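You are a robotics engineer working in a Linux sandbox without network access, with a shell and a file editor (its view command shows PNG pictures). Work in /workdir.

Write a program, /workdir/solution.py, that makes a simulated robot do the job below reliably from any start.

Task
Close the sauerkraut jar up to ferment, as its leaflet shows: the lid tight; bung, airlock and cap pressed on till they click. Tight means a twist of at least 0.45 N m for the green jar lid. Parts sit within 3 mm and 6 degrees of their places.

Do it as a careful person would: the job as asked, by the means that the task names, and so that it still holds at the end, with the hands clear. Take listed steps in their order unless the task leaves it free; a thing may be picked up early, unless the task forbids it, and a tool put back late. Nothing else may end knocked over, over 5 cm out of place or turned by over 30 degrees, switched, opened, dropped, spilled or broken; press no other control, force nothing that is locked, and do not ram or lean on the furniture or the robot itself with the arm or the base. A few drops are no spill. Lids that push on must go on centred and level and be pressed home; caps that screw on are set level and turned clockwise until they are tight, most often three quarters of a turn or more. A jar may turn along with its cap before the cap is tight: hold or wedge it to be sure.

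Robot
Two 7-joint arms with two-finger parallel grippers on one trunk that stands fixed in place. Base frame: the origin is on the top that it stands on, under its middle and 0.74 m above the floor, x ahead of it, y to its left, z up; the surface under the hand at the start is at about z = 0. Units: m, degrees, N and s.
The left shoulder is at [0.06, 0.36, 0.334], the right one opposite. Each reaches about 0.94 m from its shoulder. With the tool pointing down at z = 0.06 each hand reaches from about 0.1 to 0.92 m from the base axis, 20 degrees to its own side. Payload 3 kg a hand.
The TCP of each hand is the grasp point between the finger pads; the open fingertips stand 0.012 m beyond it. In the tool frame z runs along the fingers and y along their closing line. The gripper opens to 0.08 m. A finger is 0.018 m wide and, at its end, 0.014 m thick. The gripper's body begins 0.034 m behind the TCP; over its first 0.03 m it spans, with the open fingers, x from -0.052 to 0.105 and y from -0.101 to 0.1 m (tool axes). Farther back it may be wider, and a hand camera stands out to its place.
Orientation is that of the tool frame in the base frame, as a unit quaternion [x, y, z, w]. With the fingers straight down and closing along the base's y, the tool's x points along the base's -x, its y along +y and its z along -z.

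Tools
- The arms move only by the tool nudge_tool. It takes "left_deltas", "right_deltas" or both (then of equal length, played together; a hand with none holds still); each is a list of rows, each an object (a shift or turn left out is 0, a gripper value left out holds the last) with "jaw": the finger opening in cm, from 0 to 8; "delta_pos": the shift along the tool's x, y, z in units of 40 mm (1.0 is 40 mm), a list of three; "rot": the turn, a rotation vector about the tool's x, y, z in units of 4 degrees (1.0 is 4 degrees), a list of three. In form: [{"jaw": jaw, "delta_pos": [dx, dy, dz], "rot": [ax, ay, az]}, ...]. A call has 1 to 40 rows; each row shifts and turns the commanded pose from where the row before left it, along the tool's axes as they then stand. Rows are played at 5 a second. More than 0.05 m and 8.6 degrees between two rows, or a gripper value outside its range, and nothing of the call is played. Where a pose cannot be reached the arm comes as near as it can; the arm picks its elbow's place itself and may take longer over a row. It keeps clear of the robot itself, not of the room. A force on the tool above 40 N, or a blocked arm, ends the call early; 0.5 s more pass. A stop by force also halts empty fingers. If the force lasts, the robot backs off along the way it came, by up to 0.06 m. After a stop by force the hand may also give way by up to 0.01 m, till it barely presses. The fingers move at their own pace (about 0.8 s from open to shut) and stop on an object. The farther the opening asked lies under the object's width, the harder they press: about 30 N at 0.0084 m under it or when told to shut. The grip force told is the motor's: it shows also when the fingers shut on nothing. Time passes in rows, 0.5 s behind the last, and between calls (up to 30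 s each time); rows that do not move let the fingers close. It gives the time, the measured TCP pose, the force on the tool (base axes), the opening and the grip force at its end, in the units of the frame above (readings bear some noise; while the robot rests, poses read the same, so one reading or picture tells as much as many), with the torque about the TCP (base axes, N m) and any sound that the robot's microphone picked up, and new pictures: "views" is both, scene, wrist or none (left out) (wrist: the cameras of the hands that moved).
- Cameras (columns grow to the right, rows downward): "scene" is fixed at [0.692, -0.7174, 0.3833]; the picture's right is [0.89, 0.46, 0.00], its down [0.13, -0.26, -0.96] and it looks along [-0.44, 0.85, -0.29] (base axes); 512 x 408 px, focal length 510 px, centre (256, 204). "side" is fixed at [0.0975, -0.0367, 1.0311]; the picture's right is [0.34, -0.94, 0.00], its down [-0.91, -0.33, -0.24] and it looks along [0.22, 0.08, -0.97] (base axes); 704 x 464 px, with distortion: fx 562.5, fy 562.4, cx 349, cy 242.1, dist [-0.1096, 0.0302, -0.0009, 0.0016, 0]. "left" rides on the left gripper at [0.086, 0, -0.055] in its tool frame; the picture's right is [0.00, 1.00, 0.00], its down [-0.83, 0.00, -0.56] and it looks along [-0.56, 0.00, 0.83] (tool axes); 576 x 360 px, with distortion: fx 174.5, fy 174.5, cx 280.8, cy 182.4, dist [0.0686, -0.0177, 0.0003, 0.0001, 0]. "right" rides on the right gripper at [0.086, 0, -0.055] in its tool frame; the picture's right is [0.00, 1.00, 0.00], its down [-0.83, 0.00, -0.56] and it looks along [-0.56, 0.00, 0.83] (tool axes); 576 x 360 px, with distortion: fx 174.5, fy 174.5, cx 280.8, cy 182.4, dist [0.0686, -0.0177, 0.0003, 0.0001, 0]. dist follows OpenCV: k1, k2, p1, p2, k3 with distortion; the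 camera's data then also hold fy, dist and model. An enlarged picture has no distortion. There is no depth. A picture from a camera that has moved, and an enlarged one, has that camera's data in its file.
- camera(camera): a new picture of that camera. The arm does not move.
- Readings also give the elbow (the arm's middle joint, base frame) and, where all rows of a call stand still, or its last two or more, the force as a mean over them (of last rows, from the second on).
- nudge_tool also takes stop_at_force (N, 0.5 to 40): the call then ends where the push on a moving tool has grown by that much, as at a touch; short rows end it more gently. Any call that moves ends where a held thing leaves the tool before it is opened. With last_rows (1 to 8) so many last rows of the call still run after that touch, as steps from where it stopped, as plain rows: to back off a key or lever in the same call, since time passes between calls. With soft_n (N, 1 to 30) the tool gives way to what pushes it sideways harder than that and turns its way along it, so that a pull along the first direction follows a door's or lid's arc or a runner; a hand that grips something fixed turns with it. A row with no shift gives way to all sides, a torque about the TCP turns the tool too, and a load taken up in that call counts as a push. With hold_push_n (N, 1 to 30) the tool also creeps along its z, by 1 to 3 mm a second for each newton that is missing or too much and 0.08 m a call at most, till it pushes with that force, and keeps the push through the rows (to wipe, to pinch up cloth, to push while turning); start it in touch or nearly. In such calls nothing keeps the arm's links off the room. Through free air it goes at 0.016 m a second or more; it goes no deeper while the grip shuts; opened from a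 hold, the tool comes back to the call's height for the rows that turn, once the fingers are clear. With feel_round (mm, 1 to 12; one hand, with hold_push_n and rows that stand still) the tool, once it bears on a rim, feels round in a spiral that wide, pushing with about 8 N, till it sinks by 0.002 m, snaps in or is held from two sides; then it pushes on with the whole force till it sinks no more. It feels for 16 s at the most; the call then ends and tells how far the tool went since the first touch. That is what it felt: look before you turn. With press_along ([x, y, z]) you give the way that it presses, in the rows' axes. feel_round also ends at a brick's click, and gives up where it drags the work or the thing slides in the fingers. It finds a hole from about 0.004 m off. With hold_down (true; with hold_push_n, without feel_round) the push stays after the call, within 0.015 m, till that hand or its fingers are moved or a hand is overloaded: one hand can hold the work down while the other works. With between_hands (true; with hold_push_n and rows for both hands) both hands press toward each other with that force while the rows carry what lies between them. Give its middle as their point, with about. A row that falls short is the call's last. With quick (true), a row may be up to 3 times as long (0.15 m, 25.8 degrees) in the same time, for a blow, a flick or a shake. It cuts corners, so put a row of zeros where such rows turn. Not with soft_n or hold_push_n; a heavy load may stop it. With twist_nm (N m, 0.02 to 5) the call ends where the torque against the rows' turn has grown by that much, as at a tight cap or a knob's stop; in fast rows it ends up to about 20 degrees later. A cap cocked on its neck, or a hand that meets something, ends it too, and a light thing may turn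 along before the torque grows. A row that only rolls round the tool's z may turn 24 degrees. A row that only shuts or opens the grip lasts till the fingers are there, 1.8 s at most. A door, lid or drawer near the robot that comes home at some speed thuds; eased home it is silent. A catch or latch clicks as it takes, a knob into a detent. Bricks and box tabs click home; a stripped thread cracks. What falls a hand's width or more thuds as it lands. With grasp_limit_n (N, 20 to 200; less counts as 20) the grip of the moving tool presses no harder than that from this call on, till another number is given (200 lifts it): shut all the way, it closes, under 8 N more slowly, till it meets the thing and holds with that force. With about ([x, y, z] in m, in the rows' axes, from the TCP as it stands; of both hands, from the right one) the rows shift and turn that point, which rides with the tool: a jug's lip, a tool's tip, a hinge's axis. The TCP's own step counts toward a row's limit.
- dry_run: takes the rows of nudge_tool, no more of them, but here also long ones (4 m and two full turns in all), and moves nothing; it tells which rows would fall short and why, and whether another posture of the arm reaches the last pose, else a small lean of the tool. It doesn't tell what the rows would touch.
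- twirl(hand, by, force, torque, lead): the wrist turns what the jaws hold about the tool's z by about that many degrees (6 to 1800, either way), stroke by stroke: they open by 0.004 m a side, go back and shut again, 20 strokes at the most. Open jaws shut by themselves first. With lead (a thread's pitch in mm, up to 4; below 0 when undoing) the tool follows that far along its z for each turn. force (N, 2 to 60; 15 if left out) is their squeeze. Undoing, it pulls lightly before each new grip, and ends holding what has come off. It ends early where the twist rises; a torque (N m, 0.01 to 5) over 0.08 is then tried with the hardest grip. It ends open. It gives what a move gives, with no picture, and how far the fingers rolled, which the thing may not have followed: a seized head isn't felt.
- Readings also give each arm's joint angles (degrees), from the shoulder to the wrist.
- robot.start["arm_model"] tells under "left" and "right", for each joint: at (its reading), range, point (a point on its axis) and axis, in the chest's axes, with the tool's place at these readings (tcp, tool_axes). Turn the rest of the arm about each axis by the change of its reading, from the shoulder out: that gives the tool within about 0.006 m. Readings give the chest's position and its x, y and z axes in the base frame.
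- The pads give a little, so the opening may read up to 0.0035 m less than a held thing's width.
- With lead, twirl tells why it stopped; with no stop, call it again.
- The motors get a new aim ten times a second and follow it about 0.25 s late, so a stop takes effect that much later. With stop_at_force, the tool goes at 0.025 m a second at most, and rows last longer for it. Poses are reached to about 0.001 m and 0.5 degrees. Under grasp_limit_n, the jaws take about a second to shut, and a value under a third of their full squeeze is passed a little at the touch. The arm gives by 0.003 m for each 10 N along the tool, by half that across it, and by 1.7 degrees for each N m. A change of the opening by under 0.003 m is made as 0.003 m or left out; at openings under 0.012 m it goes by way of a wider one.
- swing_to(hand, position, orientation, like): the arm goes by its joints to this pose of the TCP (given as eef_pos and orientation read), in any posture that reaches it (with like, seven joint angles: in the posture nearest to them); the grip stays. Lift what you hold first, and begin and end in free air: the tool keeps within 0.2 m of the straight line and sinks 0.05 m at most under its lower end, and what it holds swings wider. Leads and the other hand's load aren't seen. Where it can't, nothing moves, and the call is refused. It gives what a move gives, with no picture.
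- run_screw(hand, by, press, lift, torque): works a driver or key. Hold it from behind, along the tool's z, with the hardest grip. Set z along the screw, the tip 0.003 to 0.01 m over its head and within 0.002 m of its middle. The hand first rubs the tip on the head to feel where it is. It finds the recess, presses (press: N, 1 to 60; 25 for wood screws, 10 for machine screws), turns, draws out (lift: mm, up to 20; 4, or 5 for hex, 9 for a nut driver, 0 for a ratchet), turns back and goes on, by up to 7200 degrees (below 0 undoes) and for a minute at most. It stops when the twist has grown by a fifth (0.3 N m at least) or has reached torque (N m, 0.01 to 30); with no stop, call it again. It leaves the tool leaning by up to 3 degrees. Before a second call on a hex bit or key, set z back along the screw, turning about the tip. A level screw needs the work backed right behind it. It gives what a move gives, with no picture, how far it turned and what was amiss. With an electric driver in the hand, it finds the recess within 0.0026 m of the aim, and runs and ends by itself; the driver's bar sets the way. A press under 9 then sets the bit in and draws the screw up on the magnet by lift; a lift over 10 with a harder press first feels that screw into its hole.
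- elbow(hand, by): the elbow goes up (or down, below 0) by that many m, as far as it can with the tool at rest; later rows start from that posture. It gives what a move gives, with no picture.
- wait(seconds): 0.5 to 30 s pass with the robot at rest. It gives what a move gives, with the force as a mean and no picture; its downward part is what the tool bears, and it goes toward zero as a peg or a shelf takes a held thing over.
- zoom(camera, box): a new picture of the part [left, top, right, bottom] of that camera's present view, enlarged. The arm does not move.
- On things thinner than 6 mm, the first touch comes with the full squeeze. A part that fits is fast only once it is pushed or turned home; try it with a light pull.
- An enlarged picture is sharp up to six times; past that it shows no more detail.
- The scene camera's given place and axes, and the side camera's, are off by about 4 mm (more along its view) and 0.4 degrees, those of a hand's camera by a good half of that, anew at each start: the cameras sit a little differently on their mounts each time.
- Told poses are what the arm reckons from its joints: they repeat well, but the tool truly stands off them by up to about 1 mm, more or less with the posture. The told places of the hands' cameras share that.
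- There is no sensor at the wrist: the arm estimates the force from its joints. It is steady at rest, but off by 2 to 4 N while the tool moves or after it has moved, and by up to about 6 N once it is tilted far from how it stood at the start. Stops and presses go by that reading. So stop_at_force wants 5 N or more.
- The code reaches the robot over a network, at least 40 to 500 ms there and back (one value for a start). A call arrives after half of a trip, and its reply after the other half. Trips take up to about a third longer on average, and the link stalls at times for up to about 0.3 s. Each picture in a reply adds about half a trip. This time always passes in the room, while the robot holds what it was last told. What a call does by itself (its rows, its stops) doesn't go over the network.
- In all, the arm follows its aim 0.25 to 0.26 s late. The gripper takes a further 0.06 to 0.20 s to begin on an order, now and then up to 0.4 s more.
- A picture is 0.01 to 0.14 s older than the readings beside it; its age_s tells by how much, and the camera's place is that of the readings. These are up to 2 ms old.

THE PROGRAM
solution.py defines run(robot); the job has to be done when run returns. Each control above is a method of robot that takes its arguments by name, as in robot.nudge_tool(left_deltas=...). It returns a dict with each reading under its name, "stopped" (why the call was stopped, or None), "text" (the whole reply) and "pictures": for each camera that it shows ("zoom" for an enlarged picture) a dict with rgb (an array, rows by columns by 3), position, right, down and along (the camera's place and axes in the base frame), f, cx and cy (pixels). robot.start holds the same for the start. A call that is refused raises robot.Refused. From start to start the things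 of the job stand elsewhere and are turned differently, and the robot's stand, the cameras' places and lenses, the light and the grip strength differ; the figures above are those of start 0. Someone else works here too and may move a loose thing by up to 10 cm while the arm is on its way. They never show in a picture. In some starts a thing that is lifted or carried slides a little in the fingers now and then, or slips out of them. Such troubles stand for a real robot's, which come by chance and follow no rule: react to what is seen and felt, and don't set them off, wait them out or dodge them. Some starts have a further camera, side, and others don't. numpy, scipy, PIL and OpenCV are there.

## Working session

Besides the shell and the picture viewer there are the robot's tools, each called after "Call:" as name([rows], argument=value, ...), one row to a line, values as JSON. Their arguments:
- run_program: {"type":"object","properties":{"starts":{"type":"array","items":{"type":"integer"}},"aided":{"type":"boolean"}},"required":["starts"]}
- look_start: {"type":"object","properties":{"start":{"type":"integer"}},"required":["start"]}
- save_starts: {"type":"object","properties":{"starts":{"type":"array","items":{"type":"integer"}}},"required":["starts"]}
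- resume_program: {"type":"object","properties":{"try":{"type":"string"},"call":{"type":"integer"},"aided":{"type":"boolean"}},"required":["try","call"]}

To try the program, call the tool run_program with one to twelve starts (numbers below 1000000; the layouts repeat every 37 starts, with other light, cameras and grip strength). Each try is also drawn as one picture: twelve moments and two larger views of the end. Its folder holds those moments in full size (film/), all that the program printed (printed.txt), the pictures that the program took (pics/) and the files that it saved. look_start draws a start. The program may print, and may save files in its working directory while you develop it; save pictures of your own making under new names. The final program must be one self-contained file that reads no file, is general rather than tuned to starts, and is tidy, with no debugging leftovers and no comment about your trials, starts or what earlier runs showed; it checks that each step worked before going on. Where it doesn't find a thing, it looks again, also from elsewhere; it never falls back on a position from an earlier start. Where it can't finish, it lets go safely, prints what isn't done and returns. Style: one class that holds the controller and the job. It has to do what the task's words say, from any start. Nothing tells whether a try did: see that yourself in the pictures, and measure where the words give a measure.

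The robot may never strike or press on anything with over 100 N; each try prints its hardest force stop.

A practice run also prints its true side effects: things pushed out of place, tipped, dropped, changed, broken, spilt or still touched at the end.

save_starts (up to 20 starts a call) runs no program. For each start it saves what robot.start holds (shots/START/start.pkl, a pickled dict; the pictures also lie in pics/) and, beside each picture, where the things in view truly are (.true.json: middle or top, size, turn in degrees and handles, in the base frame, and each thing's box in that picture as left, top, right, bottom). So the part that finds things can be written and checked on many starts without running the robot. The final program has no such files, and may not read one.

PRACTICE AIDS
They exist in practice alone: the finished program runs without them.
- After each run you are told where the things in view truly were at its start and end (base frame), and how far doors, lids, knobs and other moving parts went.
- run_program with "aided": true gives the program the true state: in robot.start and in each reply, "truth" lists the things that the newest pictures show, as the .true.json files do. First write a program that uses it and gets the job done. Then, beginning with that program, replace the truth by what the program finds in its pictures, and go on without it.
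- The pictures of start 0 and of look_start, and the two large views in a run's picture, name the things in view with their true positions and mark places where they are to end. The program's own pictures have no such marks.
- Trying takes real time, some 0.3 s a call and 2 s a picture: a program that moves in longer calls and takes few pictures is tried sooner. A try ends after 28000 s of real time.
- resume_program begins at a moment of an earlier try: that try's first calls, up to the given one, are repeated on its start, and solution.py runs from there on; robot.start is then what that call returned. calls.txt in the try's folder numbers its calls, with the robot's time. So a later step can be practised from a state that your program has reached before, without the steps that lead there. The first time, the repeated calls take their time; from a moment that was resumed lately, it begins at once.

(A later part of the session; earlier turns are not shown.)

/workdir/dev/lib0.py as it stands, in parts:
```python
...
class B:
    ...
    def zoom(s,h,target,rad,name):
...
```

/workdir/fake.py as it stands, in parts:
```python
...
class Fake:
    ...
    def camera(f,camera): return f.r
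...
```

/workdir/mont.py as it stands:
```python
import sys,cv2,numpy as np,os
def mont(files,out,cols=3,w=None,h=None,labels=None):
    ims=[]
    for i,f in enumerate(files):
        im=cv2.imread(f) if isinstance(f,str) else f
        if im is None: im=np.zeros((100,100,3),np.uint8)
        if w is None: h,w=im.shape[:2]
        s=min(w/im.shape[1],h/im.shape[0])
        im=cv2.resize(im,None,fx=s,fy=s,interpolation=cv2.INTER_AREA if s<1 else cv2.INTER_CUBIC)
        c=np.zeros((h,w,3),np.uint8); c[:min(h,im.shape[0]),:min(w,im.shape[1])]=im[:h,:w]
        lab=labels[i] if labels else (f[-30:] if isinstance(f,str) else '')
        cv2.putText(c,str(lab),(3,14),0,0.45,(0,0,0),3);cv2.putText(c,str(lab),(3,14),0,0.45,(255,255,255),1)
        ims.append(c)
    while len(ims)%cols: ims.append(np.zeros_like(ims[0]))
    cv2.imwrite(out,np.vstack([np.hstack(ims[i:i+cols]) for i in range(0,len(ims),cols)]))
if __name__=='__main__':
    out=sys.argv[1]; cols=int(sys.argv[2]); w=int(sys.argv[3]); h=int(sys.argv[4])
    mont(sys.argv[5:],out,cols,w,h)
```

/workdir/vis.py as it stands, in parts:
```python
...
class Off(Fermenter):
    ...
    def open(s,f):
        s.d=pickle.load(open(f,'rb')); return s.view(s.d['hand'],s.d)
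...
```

View /workdir/runs/136_start216/film.png

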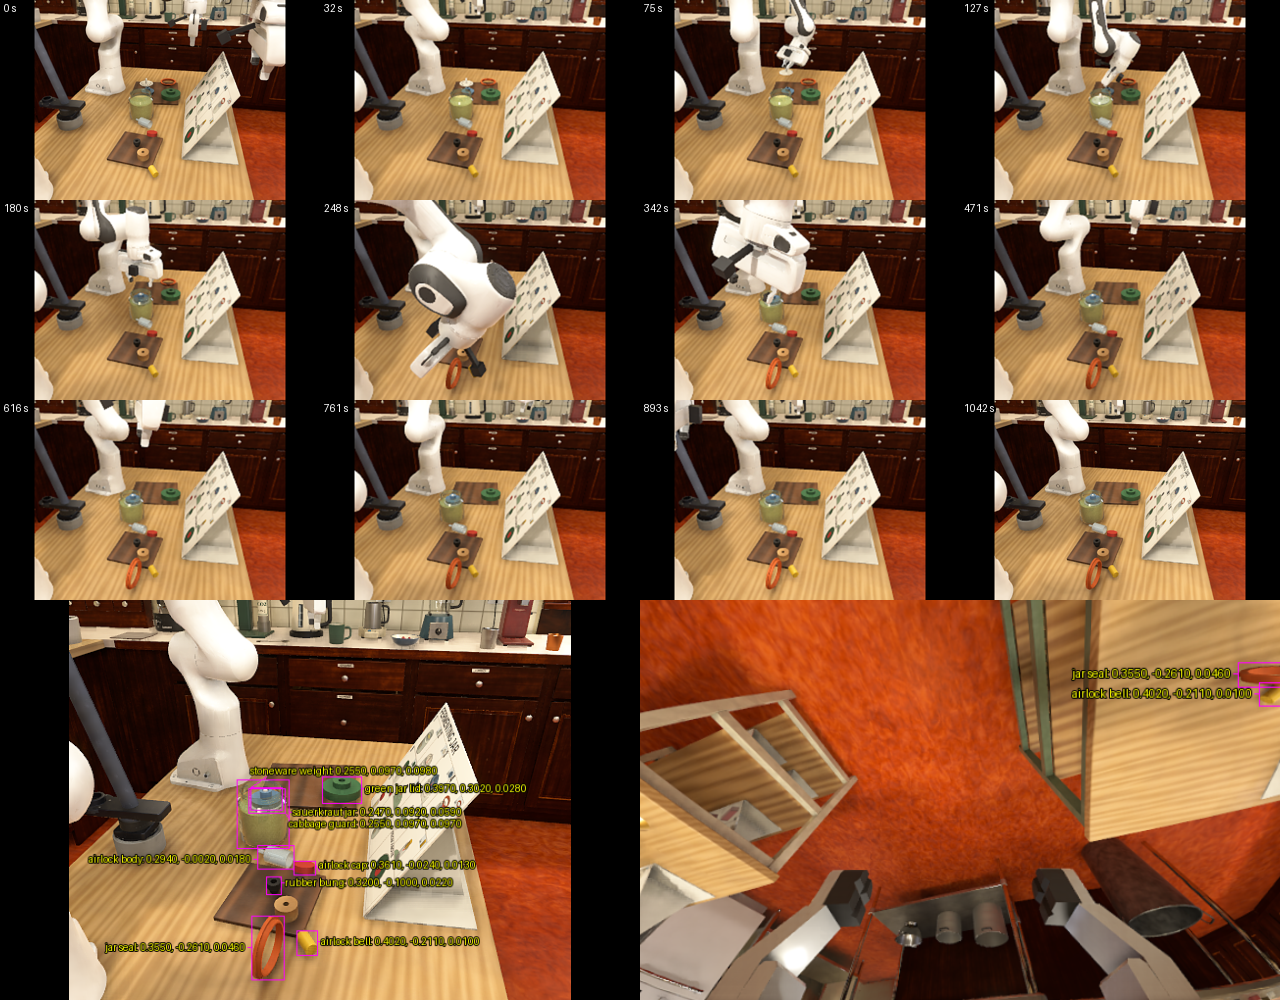

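```bash
cd /workdir && ls runs/136_start216/pics/*zoom.png | sed 's/.*\///; s/_zoom.png//' | tr '\n' ' '; echo; P=runs/136_start216/pics; F=$(ls $P/*zoom.png | awk -F/ '{n=substr($4,1,3)+0; if(n>=110 && n<=175) print}' | head -12); echo $F; python mont.py m.png 3 480 300 $F; cat src/f_find.py; sed -n 1,135p src/c_shapes.py
```

```text
006 007 009 010 011 012 013 015 016 017 018 020 021 022 023 025 033 034 035 036 037 038 040 046 050 062 063 075 076 080 084 089 100 111 112 126 127 132 136 145 149 152 168 174 175 179 180 183 186 188 192 193 201 204 208 211 214 218 223 229 232 233 236 240 244 245 253 256 259 262 266 269 274 280 281 284 285 288 292 296 297 305 308 311 314 317 321 327 332 333 337 338 341 344 345 349 350 358 361 364 367 371 374 379 383 384 387 388 392 395 396 400 401 409 412 415 418 421 424 431 436 437 440 441 444 447 448 453 454 461 464 467 470 474 477 482 486 487 490 491 494 498 499 503 504 511 514 517 520 524 527 533 538 539 542 543 546 550 551 555 556 563 566 569 572 576 580 585 589 590 593 594 597 600 601 606 607 614 617 620 623 626 630 
runs/136_start216/pics/111_zoom.png runs/136_start216/pics/112_zoom.png runs/136_start216/pics/126_zoom.png runs/136_start216/pics/127_zoom.png runs/136_start216/pics/132_zoom.png runs/136_start216/pics/136_zoom.png runs/136_start216/pics/145_zoom.png runs/136_start216/pics/149_zoom.png runs/136_start216/pics/152_zoom.png runs/136_start216/pics/168_zoom.png runs/136_start216/pics/174_zoom.png runs/136_start216/pics/175_zoom.png
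    def view(self, hand, shot):
        rgb = np.float32(shot['rgb'])
        view = SimpleNamespace(hand=hand, eye=self.eye(hand), focal=shot['f'], rgb=rgb,
                               centre=np.array([shot['cx'], shot['cy']]), field=edge_field(rgb),
                               free=np.ones(rgb.shape[:2], np.float32))
        view.paper = np.zeros_like(view.free)
        if 'leaflet' in self.poses:
            view.paper = silhouette(view, SHAPES['leaflet'], self.poses['leaflet'])
        view.free[:3] = view.free[-3:] = view.free[:, :3] = view.free[:, -3:] = 0
        for box in BLINDS:
            corners = np.transpose(grid(*box)) / 1000 + self.opening(hand) / 2 * Y
            for side in (1, -1):
                pixels = project(view, carry(self.tool(hand), corners * [1, side, 1]))[0]
                cv2.fillConvexPoly(view.free, cv2.convexHull(np.int32(pixels)), 0)
        return view

    def edges(self, view, name, pose):
        """The points and tangents of a thing's edges that would show at that pose."""
        shape, eye = SHAPES[name], view.eye[:3, 3]
        if shape.table is None:
            points, tangents = wire_edges(np.stack([shape.face, np.roll(shape.face, 1, 0)], 1), 40)
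        else:
            points, tangents = round_edges(shape, local(pose, eye))
        points, tangents = carry(pose, points), tangents @ pose[:3, :3].T
        steps = np.arange(0.004, 0.16, 0.004)
        sights = points[:, None] + steps[:, None] * unit(eye - points)[:, None]
        seen = sample(view.free, project(view, points)[0][None])[0] > 0.99
        for other, place in self.placed().items():
            if other != name and seen.any() and SHAPES[other].table is not None:
                seen[seen] = distance(SHAPES[other], local(place, sights[seen])).min(1) > -0.0005
        return points[seen], tangents[seen]

    def placed(self):
        """The poses of all things, the one in the hand included."""
        if not self.load:
            return self.poses
        return {**self.poses, self.load.name: self.tool(self.load.hand) @ self.load.pose}

    # ----- Finding things -----

    def likely_places(self, view, name, middle, radius, level):
        """Upright poses around a point at which the picture shows a thing's colour and size."""
        shape = SHAPES[name]
        x, y, yaw = grid(*[np.arange(-radius, radius, shape.spacing)] * 2, shape.yaws)
        near = np.hypot(x, y) < radius
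        poses = shift(np.c_[x + middle[0], y + middle[1], 0 * x + level][near]) @ turn(Z, yaw[near])
        like, scores = likeness(view, self.wood[view.hand], shape.colour), 0
        corner = np.array(like.shape[::-1]) - 1
        for points, sign in ((shape.within, 1), (shape.around, -1)):
            pixels = np.clip(project(view, carry(poses, points))[0], 0, corner)
            values = np.where(view.free > 0, like, -0.6)[tuple(pixels.astype(int).T[::-1])]
            scores = scores + sign * values.mean(0) / 2
        middles = middle_of(name, poses)
        probes = middles * [1, 1, 0] + Z * (level + BOARD * (0.5 if 'board' in name else 1.2))
        for other, place in self.poses.items():
            if other != name and not {name, other} <= set(self.stack):
                scores[distance(SHAPES[other], local(place, probes)) < -0.002] = -1
        for _ in range(4):
            best = scores.argmax()
            if scores[best] < 0.25:
                break
            yield poses[best]
            scores[np.linalg.norm(middles - middles[best], axis=1) < shape.reach] = -1

    def resting_poses(self, name, middle, level, spacing=15):
        """The ways in which a thing can lie on that level."""
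        shape = SHAPES[name]
        return [shift([*middle[:2], level + height]) @ turn(Z, heading) @ turn(Y, tilt)
                @ shift(-shape.middle) for tilt, height in shape.rests
                for heading in np.arange(0, 360, spacing / max(np.sin(np.radians(tilt)), 0.01))]

    def best_matches(self, view, name, guesses, like, area):
        """The first few and the most telling of the guesses, each shifted to where it fits best."""
        shape, matches = SHAPES[name], []
        lines = view.field / (np.linalg.norm(view.field, axis=-1, keepdims=True) + 1)
        clues = shrink(np.dstack([like, lines * view.free[..., None]]))
        for guess in guesses:
            pixels, _, _, doubled = edge_normals(view, *self.edges(view, name, guess))
            marks = np.dstack([silhouette(view, shape, guess) / area, np.zeros_like(lines)])
            marks[pixels[:, 1].astype(int), pixels[:, 0].astype(int), 1:] = doubled / 130
            score, move = slide(view, clues, shrink(marks), middle_of(name, guess),
                                0.015 + shape.reach / 10)
            matches.append((score, move @ guess))
        ranked = sorted(matches[3:], key=lambda match: -match[0])
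        return [pose for _, pose in matches[:3] + ranked[:6]]

    def best_fit(self, view, name, guesses, slack):
        """The pose that explains the picture best, with how well its edges and its colour show.

        slack is in mm and degrees, along the base's axes, or the tool's for a thing in the hand."""
        shape, slack = SHAPES[name], np.array(slack) / [1000, 1000, 1000, 1, 1, 1]
        like = likeness(view, self.wood[view.hand], shape.colour)
        held = bool(self.load) and self.load.name == name
        axes = self.tool(view.hand)[:3, :3] if held else np.eye(3)
        area = max(silhouette(view, shape, guesses[0]).sum(), 50)
        if not held:
            guesses = [guesses[0]] + self.best_matches(view, name, guesses, like, area)
        widest, fits = int(np.clip(np.sqrt(area) / 12, 5, 14)), []
        for start in guesses:
            pose, support = fit_edges(view, lambda pose: self.edges(view, name, pose), start,
                                      shape.middle, slack, (widest, widest // 2 + 1, 3), axes)
            mask = silhouette(view, shape, pose) * view.free
            cover = (like * mask).sum()
            strayed = (30 * np.linalg.norm(middle_of(name, pose) - middle_of(name, guesses[0]))
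                       + 0.015 * angle_between(pose[:3, 2], guesses[0][:3, 2]))
            merit = cover / area + (support - 0.4).sum() / 100 - held * strayed
            fits.append((merit, support.mean(), cover / max(mask.sum(), 50), pose))
        _, support, fill, pose = max(fits, key=lambda fit: fit[0])
        return pose, support, fill

    def look_at(self, hand, name, guesses, slack, enough=0.6):
        """A thing's pose from an enlarged picture of it; None if it is not near these guesses.

        enough is the share of its edges that has to show; with None, its colour counts too."""
        view = self.picture(hand, middle_of(name, guesses[0]), SHAPES[name].reach + 0.012)
        pose, support, fill = self.best_fit(view, name, guesses, slack)
        return pose if support > (enough or 0.72 - fill / 5) else None

    def calibrate(self, hand):
        """Finds where the camera truly sits by its view of the fingers."""
        tool, (points, tangents) = self.tool(hand), pad_edges(self.opening(hand))
        view = self.picture(hand, tool[:3, 3], 0.058)
        pose, support = max(
            (fit_edges(view, lambda pose: (carry(pose, points), tangents @ pose[:3, :3].T), guess,
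                       np.zeros(3), [0.02] * 3 + [0.01] * 3, (14, 7, 3))
             for guess in tool @ shift(np.transpose(grid(*[[-0.003, 0, 0.003]] * 3)))),
            key=lambda fit: fit[1].mean())
        if support.mean() < 0.65:
            raise self.Trouble(f'the {hand} camera does not show the fingers')
        self.camera[hand] = shift(-local(tool, pose[:3, 3])) @ self.camera[hand]

    def overview(self, hand, spot):
        """A wide picture from high over a spot."""
        self.stand_back(hand, spot, 0.5, (80,), (-20, 0, 20), (20,))
        if hand not in self.wood:
            self.calibrate(hand)
        view = self.picture(hand, spot + 0.06 * X, 0.36)
        if hand not in self.wood:
            table = np.transpose(grid(np.arange(0.14, 0.5, 0.01), np.arange(-0.5, 0.6, 0.01), [0]))
            pixels = project(view, table)[0][None]
            seen = sample(view.free, pixels) > 0.99
            self.wood[hand] = np.median(sample(view.rgb, pixels)[seen], 0)
        return view

    def search_areas(self, name, spot):
        """Where a thing may be in a wide picture of a spot: middles, radii and levels."""
        if name == 'stand':
            return [(pose[:3, 3], 0.075, BOARD) for other, pose in self.poses.items()
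                    if other == 'small board']
        if name in self.stack:
            return [(spot, 0.3, self.poses[name][2, 3])]
        areas = [(spot, 0.42 if name == 'leaflet' else 0.3, 0)]
        if 'lid' in self.stack:
            areas.append((self.poses['lid'][:3, 3], 0.05, self.poses['lid'][2, 3] + 0.022))
        return areas

    def search(self, view, name, spot):
        """Tries the likely places of a thing in a wide picture; gives its pose or None."""
        loose = name in STEPS and name not in self.stack
        slack = (8, 8, 5, 10, 10, 10) if loose else (20, 20, 1, 0.2, 0.2, 5)
        enough = 0.6 if name in self.stack else None
        for middle, radius, level in self.search_areas(name, spot):
            for place in self.likely_places(view, name, middle, radius, level):
                lying = loose and self.resting_poses(name, place[:3, 3], level + BOARD / 2)
                pose = self.look_at(view.hand, name, lying or [place], slack, enough)
                if pose is not None and not (loose and self.in_jar(name, pose)):
                    return pose
        return None

    def in_jar(self, name, pose):
        """Whether a pose lies inside the jar, whose glass can look like a clear part."""
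        jar = self.poses.get('jar')
        return jar is not None and distance(SHAPES['jar'], local(jar, middle_of(name, pose))) < 0

    def survey(self):
        """Looks from one lookout after another till every thing is found."""
        for hand, *spot in LOOKOUTS:
            spot = np.array([*spot, 0])
            try:
                view = self.overview(hand, spot)
            except self.Trouble:
                continue
            for name in SHAPES:
                if name not in self.poses:
                    pose = self.search(view, name, spot)
                    if pose is not None:
                        self.poses[name] = pose
            if len(self.poses) == len(SHAPES) and len(self.wood) == 2:
                break
        missing = [name for name in ('leaflet', 'jar', *STEPS) if name not in self.poses]
        if missing:
            raise self.Trouble('not found: ' + ', '.join(missing))
        self.stack, self.unseen_height = ['jar'], 0

    def find_again(self, name):
        """Looks for a thing that is not where it was, first from over its last place."""
        last = self.poses[name][:3, 3] * [1, 1, 0]
        spots = sorted((np.array([*spot, 0]) for _, *spot in LOOKOUTS),
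                       key=lambda spot: np.linalg.norm(spot - last))
        for spot in [last] + spots:
            hand = self.load.hand if self.load else self.nearest_hands(spot)[0]
            try:
                pose = self.search(self.overview(hand, spot), name, spot)
            except self.Trouble:
                continue
            if pose is not None:
                return self.note(name, pose)
        raise self.Trouble(f'the {name} is nowhere to be seen')

    def note(self, name, pose):
        """Takes a thing's new pose; the jar and all that is on it shift together."""
        if name in self.stack:
            move = shift(middle_of(name, pose) - middle_of(name, self.poses[name]))
            self.poses.update({other: move @ self.poses[other] for other in self.stack})
        self.poses[name] = pose

    def nearest_hands(self, point):
        return sorted(HANDS, key=lambda hand: np.linalg.norm(point - SHOULDER[hand]))

    def inspect(self, name):
        """Takes a close, slanting look at a loose part, along its axis if it lies."""
        span = 0.17 + SHAPES[name].radius
        for _ in range(3):
            pose = self.poses[name]
            middle = middle_of(name, pose)
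            headings = np.arange(0, 360, 20)
            if abs(pose[2, 2]) < 0.7:
                headings = np.degrees(np.arctan2(pose[1, 2], pose[0, 2])) + np.add.outer(
                    [0, 180], [-40, -20, 0, 20, 40]).ravel()
            hand = self.nearest_hands(middle)[0]
            self.stand_back(hand, middle, span, (50, 62), headings, skip=(name,))
            guesses = [pose] + self.resting_poses(name, middle, underside(name, pose))
            pose = self.look_at(hand, name, guesses, (6, 6, 6, 12, 12, 12), None)
            if pose is not None:
                return self.note(name, pose)
            self.shunned[hand].append(self.joints(hand))
            self.find_again(name)
        raise self.Trouble(f'the {name} cannot be made out')

# The things. A colour is told against the table's wood, as logarithms of the brightness and of
# red and blue over green.
CELL, RIM = 0.00025, 0.012
WOOD, DARK_WOOD = (0, 0, 0), (-0.43, 0.04, 0.15)
PAPER, GLARE = (0.32, -0.17, 0.31), (0.8, -0.2, 0.38)
TONES = np.array([[1 / 3, 1 / 3, 1 / 3], [1, -1, 0], [0, -1, 1]])
BOARD = 0.009


def ring(radii, height, count=16):
    """Points on level circles, the circles along the last but one axis."""
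    radii, height = np.broadcast_arrays(np.atleast_1d(radii), height)
    return carry(turn(Z, np.arange(count) * 360 / count), np.c_[radii, 0 * radii, height])


def turned(colour, profile, coloured=None, bulk=0.5):
    """A solid of revolution from its (radius, height) profile, and that of its coloured part.

    bulk tells at what share of its height it seems to have its middle."""
    profile, coloured = np.array(profile) / 1000, np.array(coloured or profile) / 1000
    (bore, _), (radius, height) = profile.min(0), profile.max(0)
    mask = np.zeros((int((height + 2 * RIM) / CELL), int((radius + RIM) / CELL)), np.uint8)
    cv2.fillPoly(mask, [np.int32((profile + [0, RIM]) / CELL * 16)], 1, shift=4)
    outside, inside = (cv2.distanceTransform(part, cv2.DIST_L2, 5) for part in (1 - mask, mask))
    hull = ConvexHull(np.vstack([profile, profile * [-1, 1]]) - [0, height * bulk])
    rests = [(np.degrees(np.arctan2(abs(across), -along)), -offset)
             for (across, along, offset), ends in zip(hull.equations, hull.points[hull.simplices])
             if across > -1e-6 and np.linalg.norm(ends[0] - ends[1]) > 0.009]
    rests.sort(key=lambda rest: (1 < rest[0] < 179, rest[0]))
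    if radius > height:
        rests.append((np.degrees(np.arcsin(BOARD / radius)), height / 2))
    reach, level = np.hypot(radius, height / 2), height * 0.6
    return SimpleNamespace(
        colour=colour, profile=profile, coloured=coloured, radius=radius, height=height,
        reach=reach, middle=Z * height * bulk, table=(outside - inside) * CELL, rests=rests,
        spacing=max((radius - bore) / 5, 0.003), yaws=[0],
        within=ring(bore + (radius - bore) * np.array([0.35, 0.7]), level).reshape(-1, 3),
        around=ring(reach + np.array([0.004, 0.01]), level).reshape(-1, 3))


def block(colour, face, planes, yaws):
    """A convex body: the corners of the face that shows, and its planes (normal, offset)."""
    face, planes = np.array(face) / 1000, np.array(planes, float)
    middle = face.mean(0)
    outline = np.linspace(face, np.roll(face, 1, 0), 6, endpoint=False).reshape(-1, 3) - middle
    return SimpleNamespace(
        colour=colour, face=face, reach=np.linalg.norm(face[0] - middle), middle=middle, table=None,
        normals=unit(planes[:, :3]), offsets=planes[:, 3] / 1000, spacing=0.012, yaws=yaws,
        within=middle + 0.86 * outline, around=middle + 1.14 * outline)


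def board(half):
    face = [(half, half, 9), (-half, half, 9), (-half, -half, 9), (half, -half, 9)]
    planes = [(*normal, half) for normal in (X, -X, Y, -Y)] + [(*Z, 9)]
    return block(DARK_WOOD, face, planes, np.arange(0, 90, 6))


def distance(shape, points):
    """How far points, given in a shape's frame, lie outside it."""
    if shape.table is None:
        return (points @ shape.normals.T - shape.offsets).max(-1)
    rows, columns = (points[..., 2] + RIM) / CELL, np.hypot(points[..., 0], points[..., 1]) / CELL
    row = np.clip(rows, 0, shape.table.shape[0] - 1)
    column = np.minimum(columns, shape.table.shape[1] - 1)
    near = shape.table[(row + 0.5).astype(int), (column + 0.5).astype(int)]
    return near + np.hypot(rows - row, columns - column) * CELL


SHAPES = {
    'leaflet': block(PAPER, [(-96.5, -210, 3), (-96.5, 210, 3), (55, 210, 265), (55, -210, 265)],
                     [(-262, 0, 151.5, 85), (*X, 97), (*Y, 210), (*-Y, 210), (*Z, 265)],
                     np.arange(-60, 61, 5)),
    'jar': turned((0.05, -0.18, -0.03), [
        (0, 0), (54, 0), (54, 89.4), (46, 98.6), (46, 118), (42, 118), (42, 98.6), (49.6, 89.4),
        (49.6, 79.5), (0, 79.5)], [(0, 56), (49.6, 56), (49.6, 79.5), (0, 79.5)]),
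    'lid': turned((-0.3, -0.52, 0.08), [
        (47.5, 0), (50.4, 0), (50.4, 21.9), (23.6, 21.9), (23.6, 37), (8.8, 37), (8.8, 18),
        (47.5, 18)]),
    'seal': turned((-0.1, 0.43, -0.19), [
        (37.4, 0), (41.6, 0), (41.6, 7), (45.9, 7), (45.9, 12), (37.4, 12)]),
    'guard': turned((0.52, -0.21, 0.33), [
        (0, 0), (39, 0), (39, 4), (6, 4), (6, 31), (3.5, 35), (0, 35)]),
    'weight': turned((0, -0.37, 0.5), [(6.9, 0), (34, 0), (34, 11), (13, 11), (13, 28), (6.9, 28)]),
    'cap': turned((-0.43, 0.7, 0.23), [(18.5, 0), (21, 0), (21, 13), (0, 13), (0, 10), (18.5, 10)]),
    'bell': turned((-0.1, -0.04, -0.72), [
        (8, 0), (10.5, 0), (10.5, 35), (0, 35), (0, 33), (8, 33)]),
    'bung': turned((-0.98, -0.15, 0.32), [
        (4.9, 0), (7.2, 0), (8.6, 2.7), (8.6, 13), (12.9, 13), (12.9, 25), (6, 25), (4.9, 23)]),
    'body': turned((0.22, -0.25, 0.4), [
        (0, 0), (3, 0), (4.3, 3), (4.3, 20), (11, 20), (18, 24.8), (18, 75), (15.5, 75), (15.5, 26),
        (0, 26)], bulk=0.65),
    'large board': board(125),
    'small board': board(80),
    'stand': turned(WOOD, [(4.8, 0), (20, 0), (20, 24), (4.8, 24)]),
}


def middle_of(name, pose):
    return carry(pose, SHAPES[name].middle[None])[..., 0, :]


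def top_of(name, pose):
    """The middle of a round thing's upper end."""
    return pose[:3, 3] + pose[:3, 2] * SHAPES[name].height


def underside(name, pose):
    """The height of a round thing's lowest point."""
    return carry(pose, ring(*SHAPES[name].profile.T))[..., 2].min()


def fitting(host, seat, loose, holds, grip, press_jaws=None):
    """How a part goes on, in mm.

    seat: the height of its foot over its host's foot when it is home.
    loose: how much higher it stands when the hand has set it on.
    holds: where it can be pinched, as (way off the axis, width, lowest level, highest level).
    grip: the most that the fingers may press it with, in N.
    press_jaws: for a push fit, the opening with which both fingertips stand on its top."""
    return SimpleNamespace(
        host=host, seat=seat / 1000, loose=loose / 1000, holds=np.array(holds) / 1000, grip=grip,
        press_jaws=press_jaws and press_jaws / 1000)


STEPS = {
    'guard': fitting('jar', 80, 0, [(0, 12, 6, 33)], FULL_GRIP),
    'weight': fitting('guard', 4, 0, [(0, 26, 12, 28), (0, 68, 0, 11)], FULL_GRIP),
    'seal': fitting('jar', 111, 5, [(41.6, 8.5, 4, 12), (-41.6, 8.5, 4, 12)], FULL_GRIP, 72),
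    'lid': fitting('jar', 105, 7.5, [(0, 47.2, 22, 37)], FULL_GRIP),
    'bung': fitting('lid', 24, 10, [(0, 25.8, 13, 25), (0, 17.2, 2, 13)], LIGHT_GRIP, 4),
    'body': fitting('bung', 5, 8.5, [(0, 36, 26, 75)], LIGHT_GRIP, 20),
    'bell': fitting('body', 30, 19, [(0, 21, 0, 35)], LIGHT_GRIP),
    'cap': fitting('body', 66, 1.5, [(0, 42, 0, 13)], LIGHT_GRIP, 12),
}
SPINS = turn(Z, np.arange(0, 360, 15))
```

View /workdir/m.png

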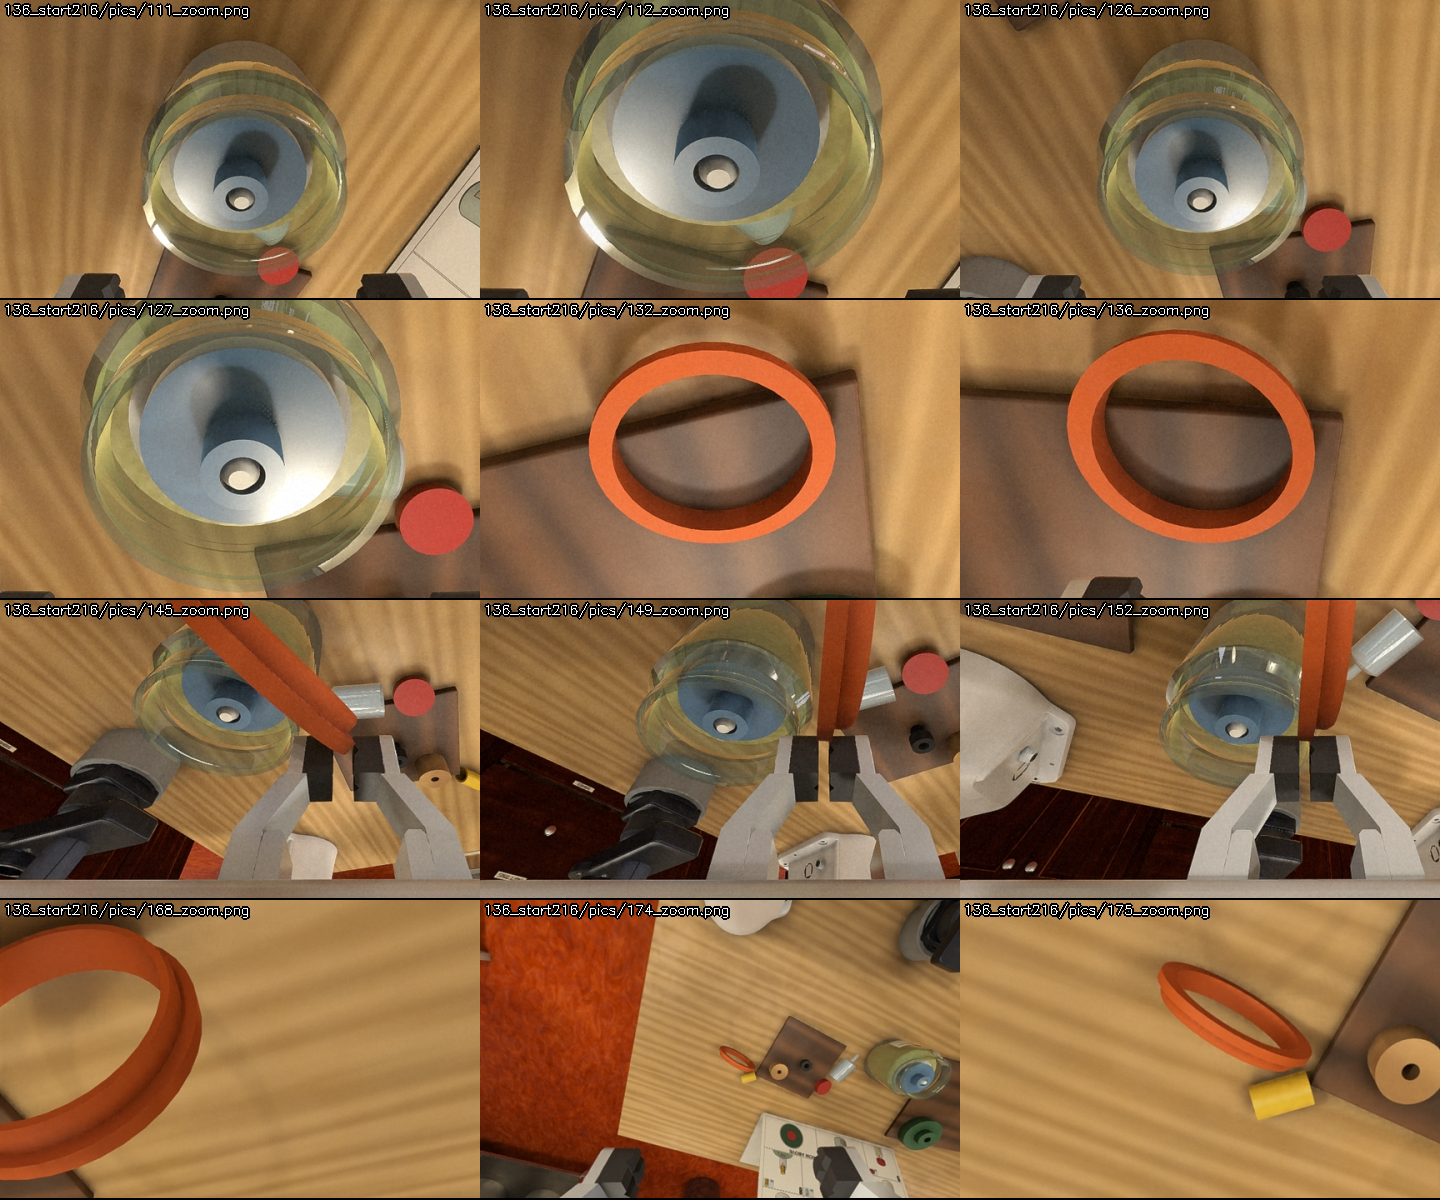

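```bash
cd /workdir && cat > probe.py <<'E'
import numpy as np
def run(robot):
    r=robot.camera(camera='scene')
    robot.camera(camera='left')
    print(robot.start['left_eef_pos'],robot.start['left_orientation'],robot.start['left_opening'],robot.start['left_grip_force'],robot.start['left_ft_force'],robot.start['stopped'])
    for t in r['truth']:
        if t['name'] in('jar seal','sauerkraut jar','airlock body','cabbage guard'): print(t['name'],t['centre'],t.get('tilt'))
    robot.zoom(camera='scene',box=[130,90,350,265])
E
cp probe.py solution.py; cat src/d_see.py | sed -n 1,10p; grep -n "def grips_on" -A32 src/*.py; grep -n "FULL_GRIP\b" src/b_arm.py src/c_shapes.py | head -3; cat mkres.py
```

```text
# Pictures.
def project(view, points):
    """Pixels and depths of points."""
    points = local(view.eye, points)
    depth = np.maximum(points[..., 2], 0.005)
    return points[..., :2] / depth[..., None] * view.focal + view.centre, depth


def rays(view, pixels):
    flat = (pixels - view.centre) / view.focal
src/c_shapes.py:165:def grips_on(name):
src/c_shapes.py-166-    """The width and the grips of each hold.
src/c_shapes.py-167-
src/c_shapes.py-168-    A long part can also be taken by its ends, off its axis so that a pad bears on an open rim."""
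src/c_shapes.py-169-    for hold in STEPS[name].holds:
src/c_shapes.py-170-        yield hold[1], *grips_at(name, *hold)
src/c_shapes.py-171-    shape, tilts = SHAPES[name], np.array([-90, 90])
src/c_shapes.py-172-    if shape.height > 1.5 * shape.radius:
src/c_shapes.py-173-        grips = shift(Z * shape.height / 2) @ turn(X, tilts) @ shift([-0.004, 0, -0.008])
src/c_shapes.py-174-        yield shape.height, grips, tilts, np.full(2, 8)
src/c_shapes.py-175-
src/c_shapes.py-176-
src/b_arm.py:20:LIGHT_GRIP, FULL_GRIP = 20, 200
src/c_shapes.py:126:    'guard': fitting('jar', 80, 0, [(0, 12, 6, 33)], FULL_GRIP),
src/c_shapes.py:127:    'weight': fitting('guard', 4, 0, [(0, 26, 12, 28), (0, 68, 0, 11)], FULL_GRIP),
# mkres.py SNAPGLOB 'body of MAIN' : builds a resume program
import sys,glob,pickle,base64,zlib,os,numpy as np
f=glob.glob(sys.argv[1])[0]; d=pickle.load(open(f,'rb')); d.pop('reading')
d['lens']={h:d['lens'][h] for h in ('left','right')}
for h in d['lens']: d['lens'][h]['rgb']=d['lens'][h]['rgb'].shape
n=int(os.path.basename(f)[1:4])
open('dev/_res.py','w').write('''import base64,zlib
BLOB=%r
def run(robot):
    robot.start.setdefault('pictures',{})
    s=Dev(robot); s.__dict__.update(pickle.loads(zlib.decompress(base64.b64decode(BLOB))))
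    for h in s.lens: s.lens[h]['rgb']=np.zeros(s.lens[h]['rgb'],np.uint8)
    s.robot.n=%d; s.settled=False
    try: MAIN(s)
    except Exception as e:
        s.log(traceback.format_exc()[-500:]); s.snap('fail'); print('FAILED',repr(e))
    final(s)
def MAIN(s):
'''%(base64.b64encode(zlib.compress(pickle.dumps(d))),n)+''.join('    '+l+'\n' for l in sys.argv[2].split('\n')))
os.system('./mk.sh dev/log.py dev/_res.py'); print('resume',f.split('/')[1],n)
```

Call:
resume_program(try="136_start216", call=113, aided=true)

```text
start 216: the program ran to its end; ended at 204 s after 3 calls; force stops 0; side effects: kraut seal is still touched; picture: runs/137_start216/film.png
truly, at the start (base frame, m): sauerkraut jar middle [0.286, 0.112, 0.059], turned -82.0 degrees; cabbage guard middle [0.238, 0.432, 0.027], turned -64.0 degrees; stoneware weight middle [0.27, 0.324, 0.024], turned -81.0 degrees; jar seal middle [0.362, 0.462, 0.015], turned -97.0 degrees; airlock bell middle [0.402, -0.211, 0.01], turned -147.0 degrees; green jar lid middle [0.397, 0.302, 0.028], turned 7.0 degrees; rubber bung middle [0.32, -0.1, 0.022], turned -121.0 degrees; airlock body middle [0.309, 0.041, 0.018], turned -114.0 degrees; airlock cap middle [0.361, -0.024, 0.013], turned 134.0 degrees; fermenting jar leaflet middle [0.578, 0.079, 0.133], turned -89.0 degrees; jar parts board middle [0.306, 0.344, 0.005], turned -84.0 degrees
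truly, at the end (base frame, m): sauerkraut jar middle [0.286, 0.112, 0.059], turned -82.0 degrees; cabbage guard middle [0.286, 0.112, 0.097], turned -150.0 degrees; stoneware weight middle [0.287, 0.111, 0.098], turned -122.0 degrees; jar seal middle [0.363, 0.463, 0.015], turned -97.0 degrees; airlock bell middle [0.402, -0.211, 0.01], turned -147.0 degrees; green jar lid middle [0.397, 0.302, 0.028], turned 7.0 degrees; rubber bung middle [0.32, -0.1, 0.022], turned -121.0 degrees; airlock body middle [0.309, 0.041, 0.018], turned -115.0 degrees; airlock cap middle [0.361, -0.024, 0.013], turned 134.0 degrees; jar parts board middle [0.306, 0.344, 0.005], turned -84.0 degrees; fermenting jar leaflet middle [0.578, 0.079, 0.133], turned -89.0 degrees
[0.4041, 0.4691, 0.0255] [0.647, 0.762, -0.002, 0.001] 0.008 40.4 [0.7, 0.6, 0.4] None
sauerkraut jar [0.286, 0.112, 0.059] 0
cabbage guard [0.286, 0.112, 0.097] 0
jar seal [0.363, 0.463, 0.015] 0
airlock body [0.309, 0.041, 0.018] 90
```

Call:
resume_program(try="136_start216", call=114, aided=true)

```text
start 216: the program ran to its end; ended at 206 s after 3 calls; force stops 0; side effects: kraut seal is still touched; picture: runs/138_start216/film.png
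truly, at the start (base frame, m): sauerkraut jar middle [0.286, 0.112, 0.059], turned -82.0 degrees; cabbage guard middle [0.238, 0.432, 0.027], turned -64.0 degrees; stoneware weight middle [0.27, 0.324, 0.024], turned -81.0 degrees; jar seal middle [0.362, 0.462, 0.015], turned -97.0 degrees; airlock bell middle [0.402, -0.211, 0.01], turned -147.0 degrees; green jar lid middle [0.397, 0.302, 0.028], turned 7.0 degrees; rubber bung middle [0.32, -0.1, 0.022], turned -121.0 degrees; airlock body middle [0.309, 0.041, 0.018], turned -114.0 degrees; airlock cap middle [0.361, -0.024, 0.013], turned 134.0 degrees; fermenting jar leaflet middle [0.578, 0.079, 0.133], turned -89.0 degrees; jar parts board middle [0.306, 0.344, 0.005], turned -84.0 degrees
truly, at the end (base frame, m): sauerkraut jar middle [0.286, 0.112, 0.059], turned -82.0 degrees; cabbage guard middle [0.286, 0.112, 0.097], turned -150.0 degrees; stoneware weight middle [0.287, 0.111, 0.098], turned -122.0 degrees; jar seal middle [0.363, 0.462, 0.085], turned -97.0 degrees; airlock bell middle [0.402, -0.211, 0.01], turned -147.0 degrees; green jar lid middle [0.397, 0.302, 0.028], turned 7.0 degrees; rubber bung middle [0.32, -0.1, 0.022], turned -121.0 degrees; airlock body middle [0.309, 0.041, 0.018], turned -115.0 degrees; airlock cap middle [0.361, -0.024, 0.013], turned 134.0 degrees; jar parts board middle [0.306, 0.344, 0.005], turned -84.0 degrees; fermenting jar leaflet middle [0.578, 0.079, 0.133], turned -89.0 degrees
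[0.4038, 0.4681, 0.0959] [0.647, 0.762, -0.002, 0.001] 0.008 39.9 [0.6, -0.2, -2.0] None
sauerkraut jar [0.286, 0.112, 0.059] 0
cabbage guard [0.286, 0.112, 0.097] 0
jar seal [0.363, 0.462, 0.085] 0
airlock body [0.309, 0.041, 0.018] 90
```

Call:
resume_program(try="136_start216", call=116, aided=true)

```text
start 216: the program ran to its end; ended at 210 s after 3 calls; force stops 0; side effects: none; picture: runs/139_start216/film.png
truly, at the start (base frame, m): sauerkraut jar middle [0.286, 0.112, 0.059], turned -82.0 degrees; cabbage guard middle [0.238, 0.432, 0.027], turned -64.0 degrees; stoneware weight middle [0.27, 0.324, 0.024], turned -81.0 degrees; jar seal middle [0.362, 0.462, 0.015], turned -97.0 degrees; airlock bell middle [0.402, -0.211, 0.01], turned -147.0 degrees; green jar lid middle [0.397, 0.302, 0.028], turned 7.0 degrees; rubber bung middle [0.32, -0.1, 0.022], turned -121.0 degrees; airlock body middle [0.309, 0.041, 0.018], turned -114.0 degrees; airlock cap middle [0.361, -0.024, 0.013], turned 134.0 degrees; fermenting jar leaflet middle [0.578, 0.079, 0.133], turned -89.0 degrees; jar parts board middle [0.306, 0.344, 0.005], turned -84.0 degrees
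truly, at the end (base frame, m): sauerkraut jar middle [0.286, 0.112, 0.059], turned -82.0 degrees; cabbage guard middle [0.286, 0.112, 0.097], turned -150.0 degrees; stoneware weight middle [0.287, 0.111, 0.098], turned -122.0 degrees; jar seal middle [0.363, 0.463, 0.015], turned -95.0 degrees; airlock bell middle [0.402, -0.211, 0.01], turned -147.0 degrees; green jar lid middle [0.397, 0.302, 0.028], turned 7.0 degrees; rubber bung middle [0.32, -0.1, 0.022], turned -121.0 degrees; airlock body middle [0.309, 0.041, 0.018], turned -115.0 degrees; airlock cap middle [0.361, -0.024, 0.013], turned 134.0 degrees; fermenting jar leaflet middle [0.578, 0.079, 0.133], turned -89.0 degrees; airlock board middle [0.32, -0.109, 0.017], turned -96.0 degrees; jar parts board middle [0.306, 0.344, 0.005], turned -84.0 degrees
[0.3247, 0.0961, 0.1634] [0.828, 0.561, -0.004, 0.002] 0.0 30.7 [0.0, -0.6, -1.6] None
sauerkraut jar [0.286, 0.112, 0.059] 0
cabbage guard [0.286, 0.112, 0.097] 0
jar seal [0.363, 0.463, 0.015] 0
airlock body [0.309, 0.041, 0.018] 90
```

Call:
resume_program(try="136_start216", call=122, aided=true)

```text
start 216: the program ran to its end; ended at 220 s after 3 calls; force stops 0; side effects: kraut seal is still touched; picture: runs/140_start216/film.png
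truly, at the start (base frame, m): sauerkraut jar middle [0.286, 0.112, 0.059], turned -82.0 degrees; cabbage guard middle [0.238, 0.432, 0.027], turned -64.0 degrees; stoneware weight middle [0.27, 0.324, 0.024], turned -81.0 degrees; jar seal middle [0.362, 0.462, 0.015], turned -97.0 degrees; airlock bell middle [0.402, -0.211, 0.01], turned -147.0 degrees; green jar lid middle [0.397, 0.302, 0.028], turned 7.0 degrees; rubber bung middle [0.32, -0.1, 0.022], turned -121.0 degrees; airlock body middle [0.309, 0.041, 0.018], turned -114.0 degrees; airlock cap middle [0.361, -0.024, 0.013], turned 134.0 degrees; fermenting jar leaflet middle [0.578, 0.079, 0.133], turned -89.0 degrees; jar parts board middle [0.306, 0.344, 0.005], turned -84.0 degrees
truly, at the end (base frame, m): sauerkraut jar middle [0.286, 0.112, 0.059], turned -82.0 degrees; cabbage guard middle [0.286, 0.112, 0.097], turned -150.0 degrees; stoneware weight middle [0.287, 0.111, 0.098], turned -122.0 degrees; jar seal middle [0.287, 0.111, 0.153], turned -173.0 degrees; airlock bell middle [0.402, -0.211, 0.01], turned -147.0 degrees; green jar lid middle [0.397, 0.302, 0.028], turned 7.0 degrees; rubber bung middle [0.32, -0.1, 0.022], turned -121.0 degrees; airlock body middle [0.309, 0.041, 0.018], turned -115.0 degrees; airlock cap middle [0.361, -0.024, 0.013], turned 134.0 degrees; airlock board middle [0.32, -0.109, 0.017], turned -96.0 degrees; fermenting jar leaflet middle [0.578, 0.079, 0.133], turned -89.0 degrees; jar parts board middle [0.306, 0.344, 0.005], turned -84.0 degrees
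[0.3029, 0.0732, 0.1639] [0.979, 0.203, -0.001, 0.002] 0.008 40.4 [1.0, 1.2, -0.5] None
sauerkraut jar [0.286, 0.112, 0.059] 0
cabbage guard [0.286, 0.112, 0.097] 0
jar seal [0.287, 0.111, 0.153] 0
airlock body [0.309, 0.041, 0.018] 90
```

```bash
cd /workdir && cp solution_clean5.py solution.py && sed -n 146,175p src/c_shapes.py && python - <<'E'
import json,numpy as np,cv2
P='runs/136_start216/pics/'
for n in (127,145,149,152,174,179,180,183,186,188,192,193,201,204,208):
    d=json.load(open(P+'%03d_zoom.json'%n)); im=cv2.imread(P+'%03d_zoom.png'%n)
    R=np.array([d['right'],d['down'],d['along']]); p=np.array(d['position'])
    for c,col in (((0.286,0.112,0.115),(0,0,255)),((0.255,0.097,0.115),(255,0,0))):
        q=R@(np.array(c)-p); u=q[:2]/q[2]*d['f']+[d['cx'],d['cy']]
        if q[2]>0: cv2.circle(im,tuple(np.int32(u).tolist()),8,col,2)
    cv2.imwrite('/tmp/q%03d.png'%n,im); print(n,p,im.shape)
E
python mont.py m.png 3 480 300 /tmp/q127.png /tmp/q145.png /tmp/q149.png /tmp/q152.png /tmp/q174.png /tmp/q183.png /tmp/q192.png /tmp/q201.png /tmp/q204.png
```

```text
            ('left', 0.55, 0.45), ('left', 0.45, 0), ('left', 0.14, 0.22), ('right', 0.14, -0.22)]


def grips_at(name, off_axis, width, low, high):
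    """Tool poses, in a part's frame, at which the pads cover enough of a hold; tilts; costs."""
    shape = SHAPES[name]
    level, side, tilt = grid(np.arange(low - 0.008, high + 0.008, max((high - low) / 14, 0.001)),
                             np.arange(-2, 3) * 0.003, np.arange(-165, 181, 15))
    grips = shift(np.c_[side, off_axis + 0 * side, level]) @ POINTING_DOWN @ turn(Y, tilt)
    line = carry(np.linalg.inv(grips), np.linspace([0, off_axis, low], [0, off_axis, high], 100))
    covered = (np.abs(line[..., ::2] - [0, 0.0035]) < 0.0085).all(-1).mean(1) * (high - low)
    spheres = hand_spheres(width + 0.002)
    gaps = distance(shape, carry(shift(Z * -0.001) @ grips, spheres[:, :3])) - spheres[:, 3]
    good = (gaps.min(1) > 0) & (covered > 0.007)
    costs = (0.006 / (np.maximum(covered, 0.007) - 0.004) + 80 * np.abs(side)
             + 4 * (tilt % 90 > 0) + 1.5 * (tilt > 20))
    return grips[good], tilt[good], costs[good]


def grips_on(name):
    """The width and the grips of each hold.

    A long part can also be taken by its ends, off its axis so that a pad bears on an open rim."""
    for hold in STEPS[name].holds:
        yield hold[1], *grips_at(name, *hold)
    shape, tilts = SHAPES[name], np.array([-90, 90])
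    if shape.height > 1.5 * shape.radius:
        grips = shift(Z * shape.height / 2) @ turn(X, tilts) @ shift([-0.004, 0, -0.008])
        yield shape.height, grips, tilts, np.full(2, 8)

127 [0.3149 0.1904 0.2287] (358, 576, 3)
145 [0.3577 0.1737 0.2216] (358, 576, 3)
149 [0.3709 0.1551 0.2178] (358, 576, 3)
152 [0.3817 0.1071 0.2184] (358, 576, 3)
174 [ 0.2199 -0.3294  0.4918] (358, 576, 3)
179 [ 0.2195 -0.4483  0.4921] (358, 576, 3)
180 [ 0.2195 -0.4483  0.4921] (358, 576, 3)
183 [ 0.2987 -0.179   0.491 ] (358, 576, 3)
186 [ 0.0584 -0.2481  0.4917] (358, 576, 3)
188 [ 0.0584 -0.2481  0.4917] (358, 576, 3)
192 [ 0.4689 -0.4086  0.4919] (358, 576, 3)
193 [ 0.4689 -0.4086  0.4919] (358, 576, 3)
201 [0.3637 0.0006 0.4924] (358, 576, 3)
204 [0.219  0.0203 0.4917] (358, 576, 3)
208 [0.059  0.25   0.4922] (358, 576, 3)
```

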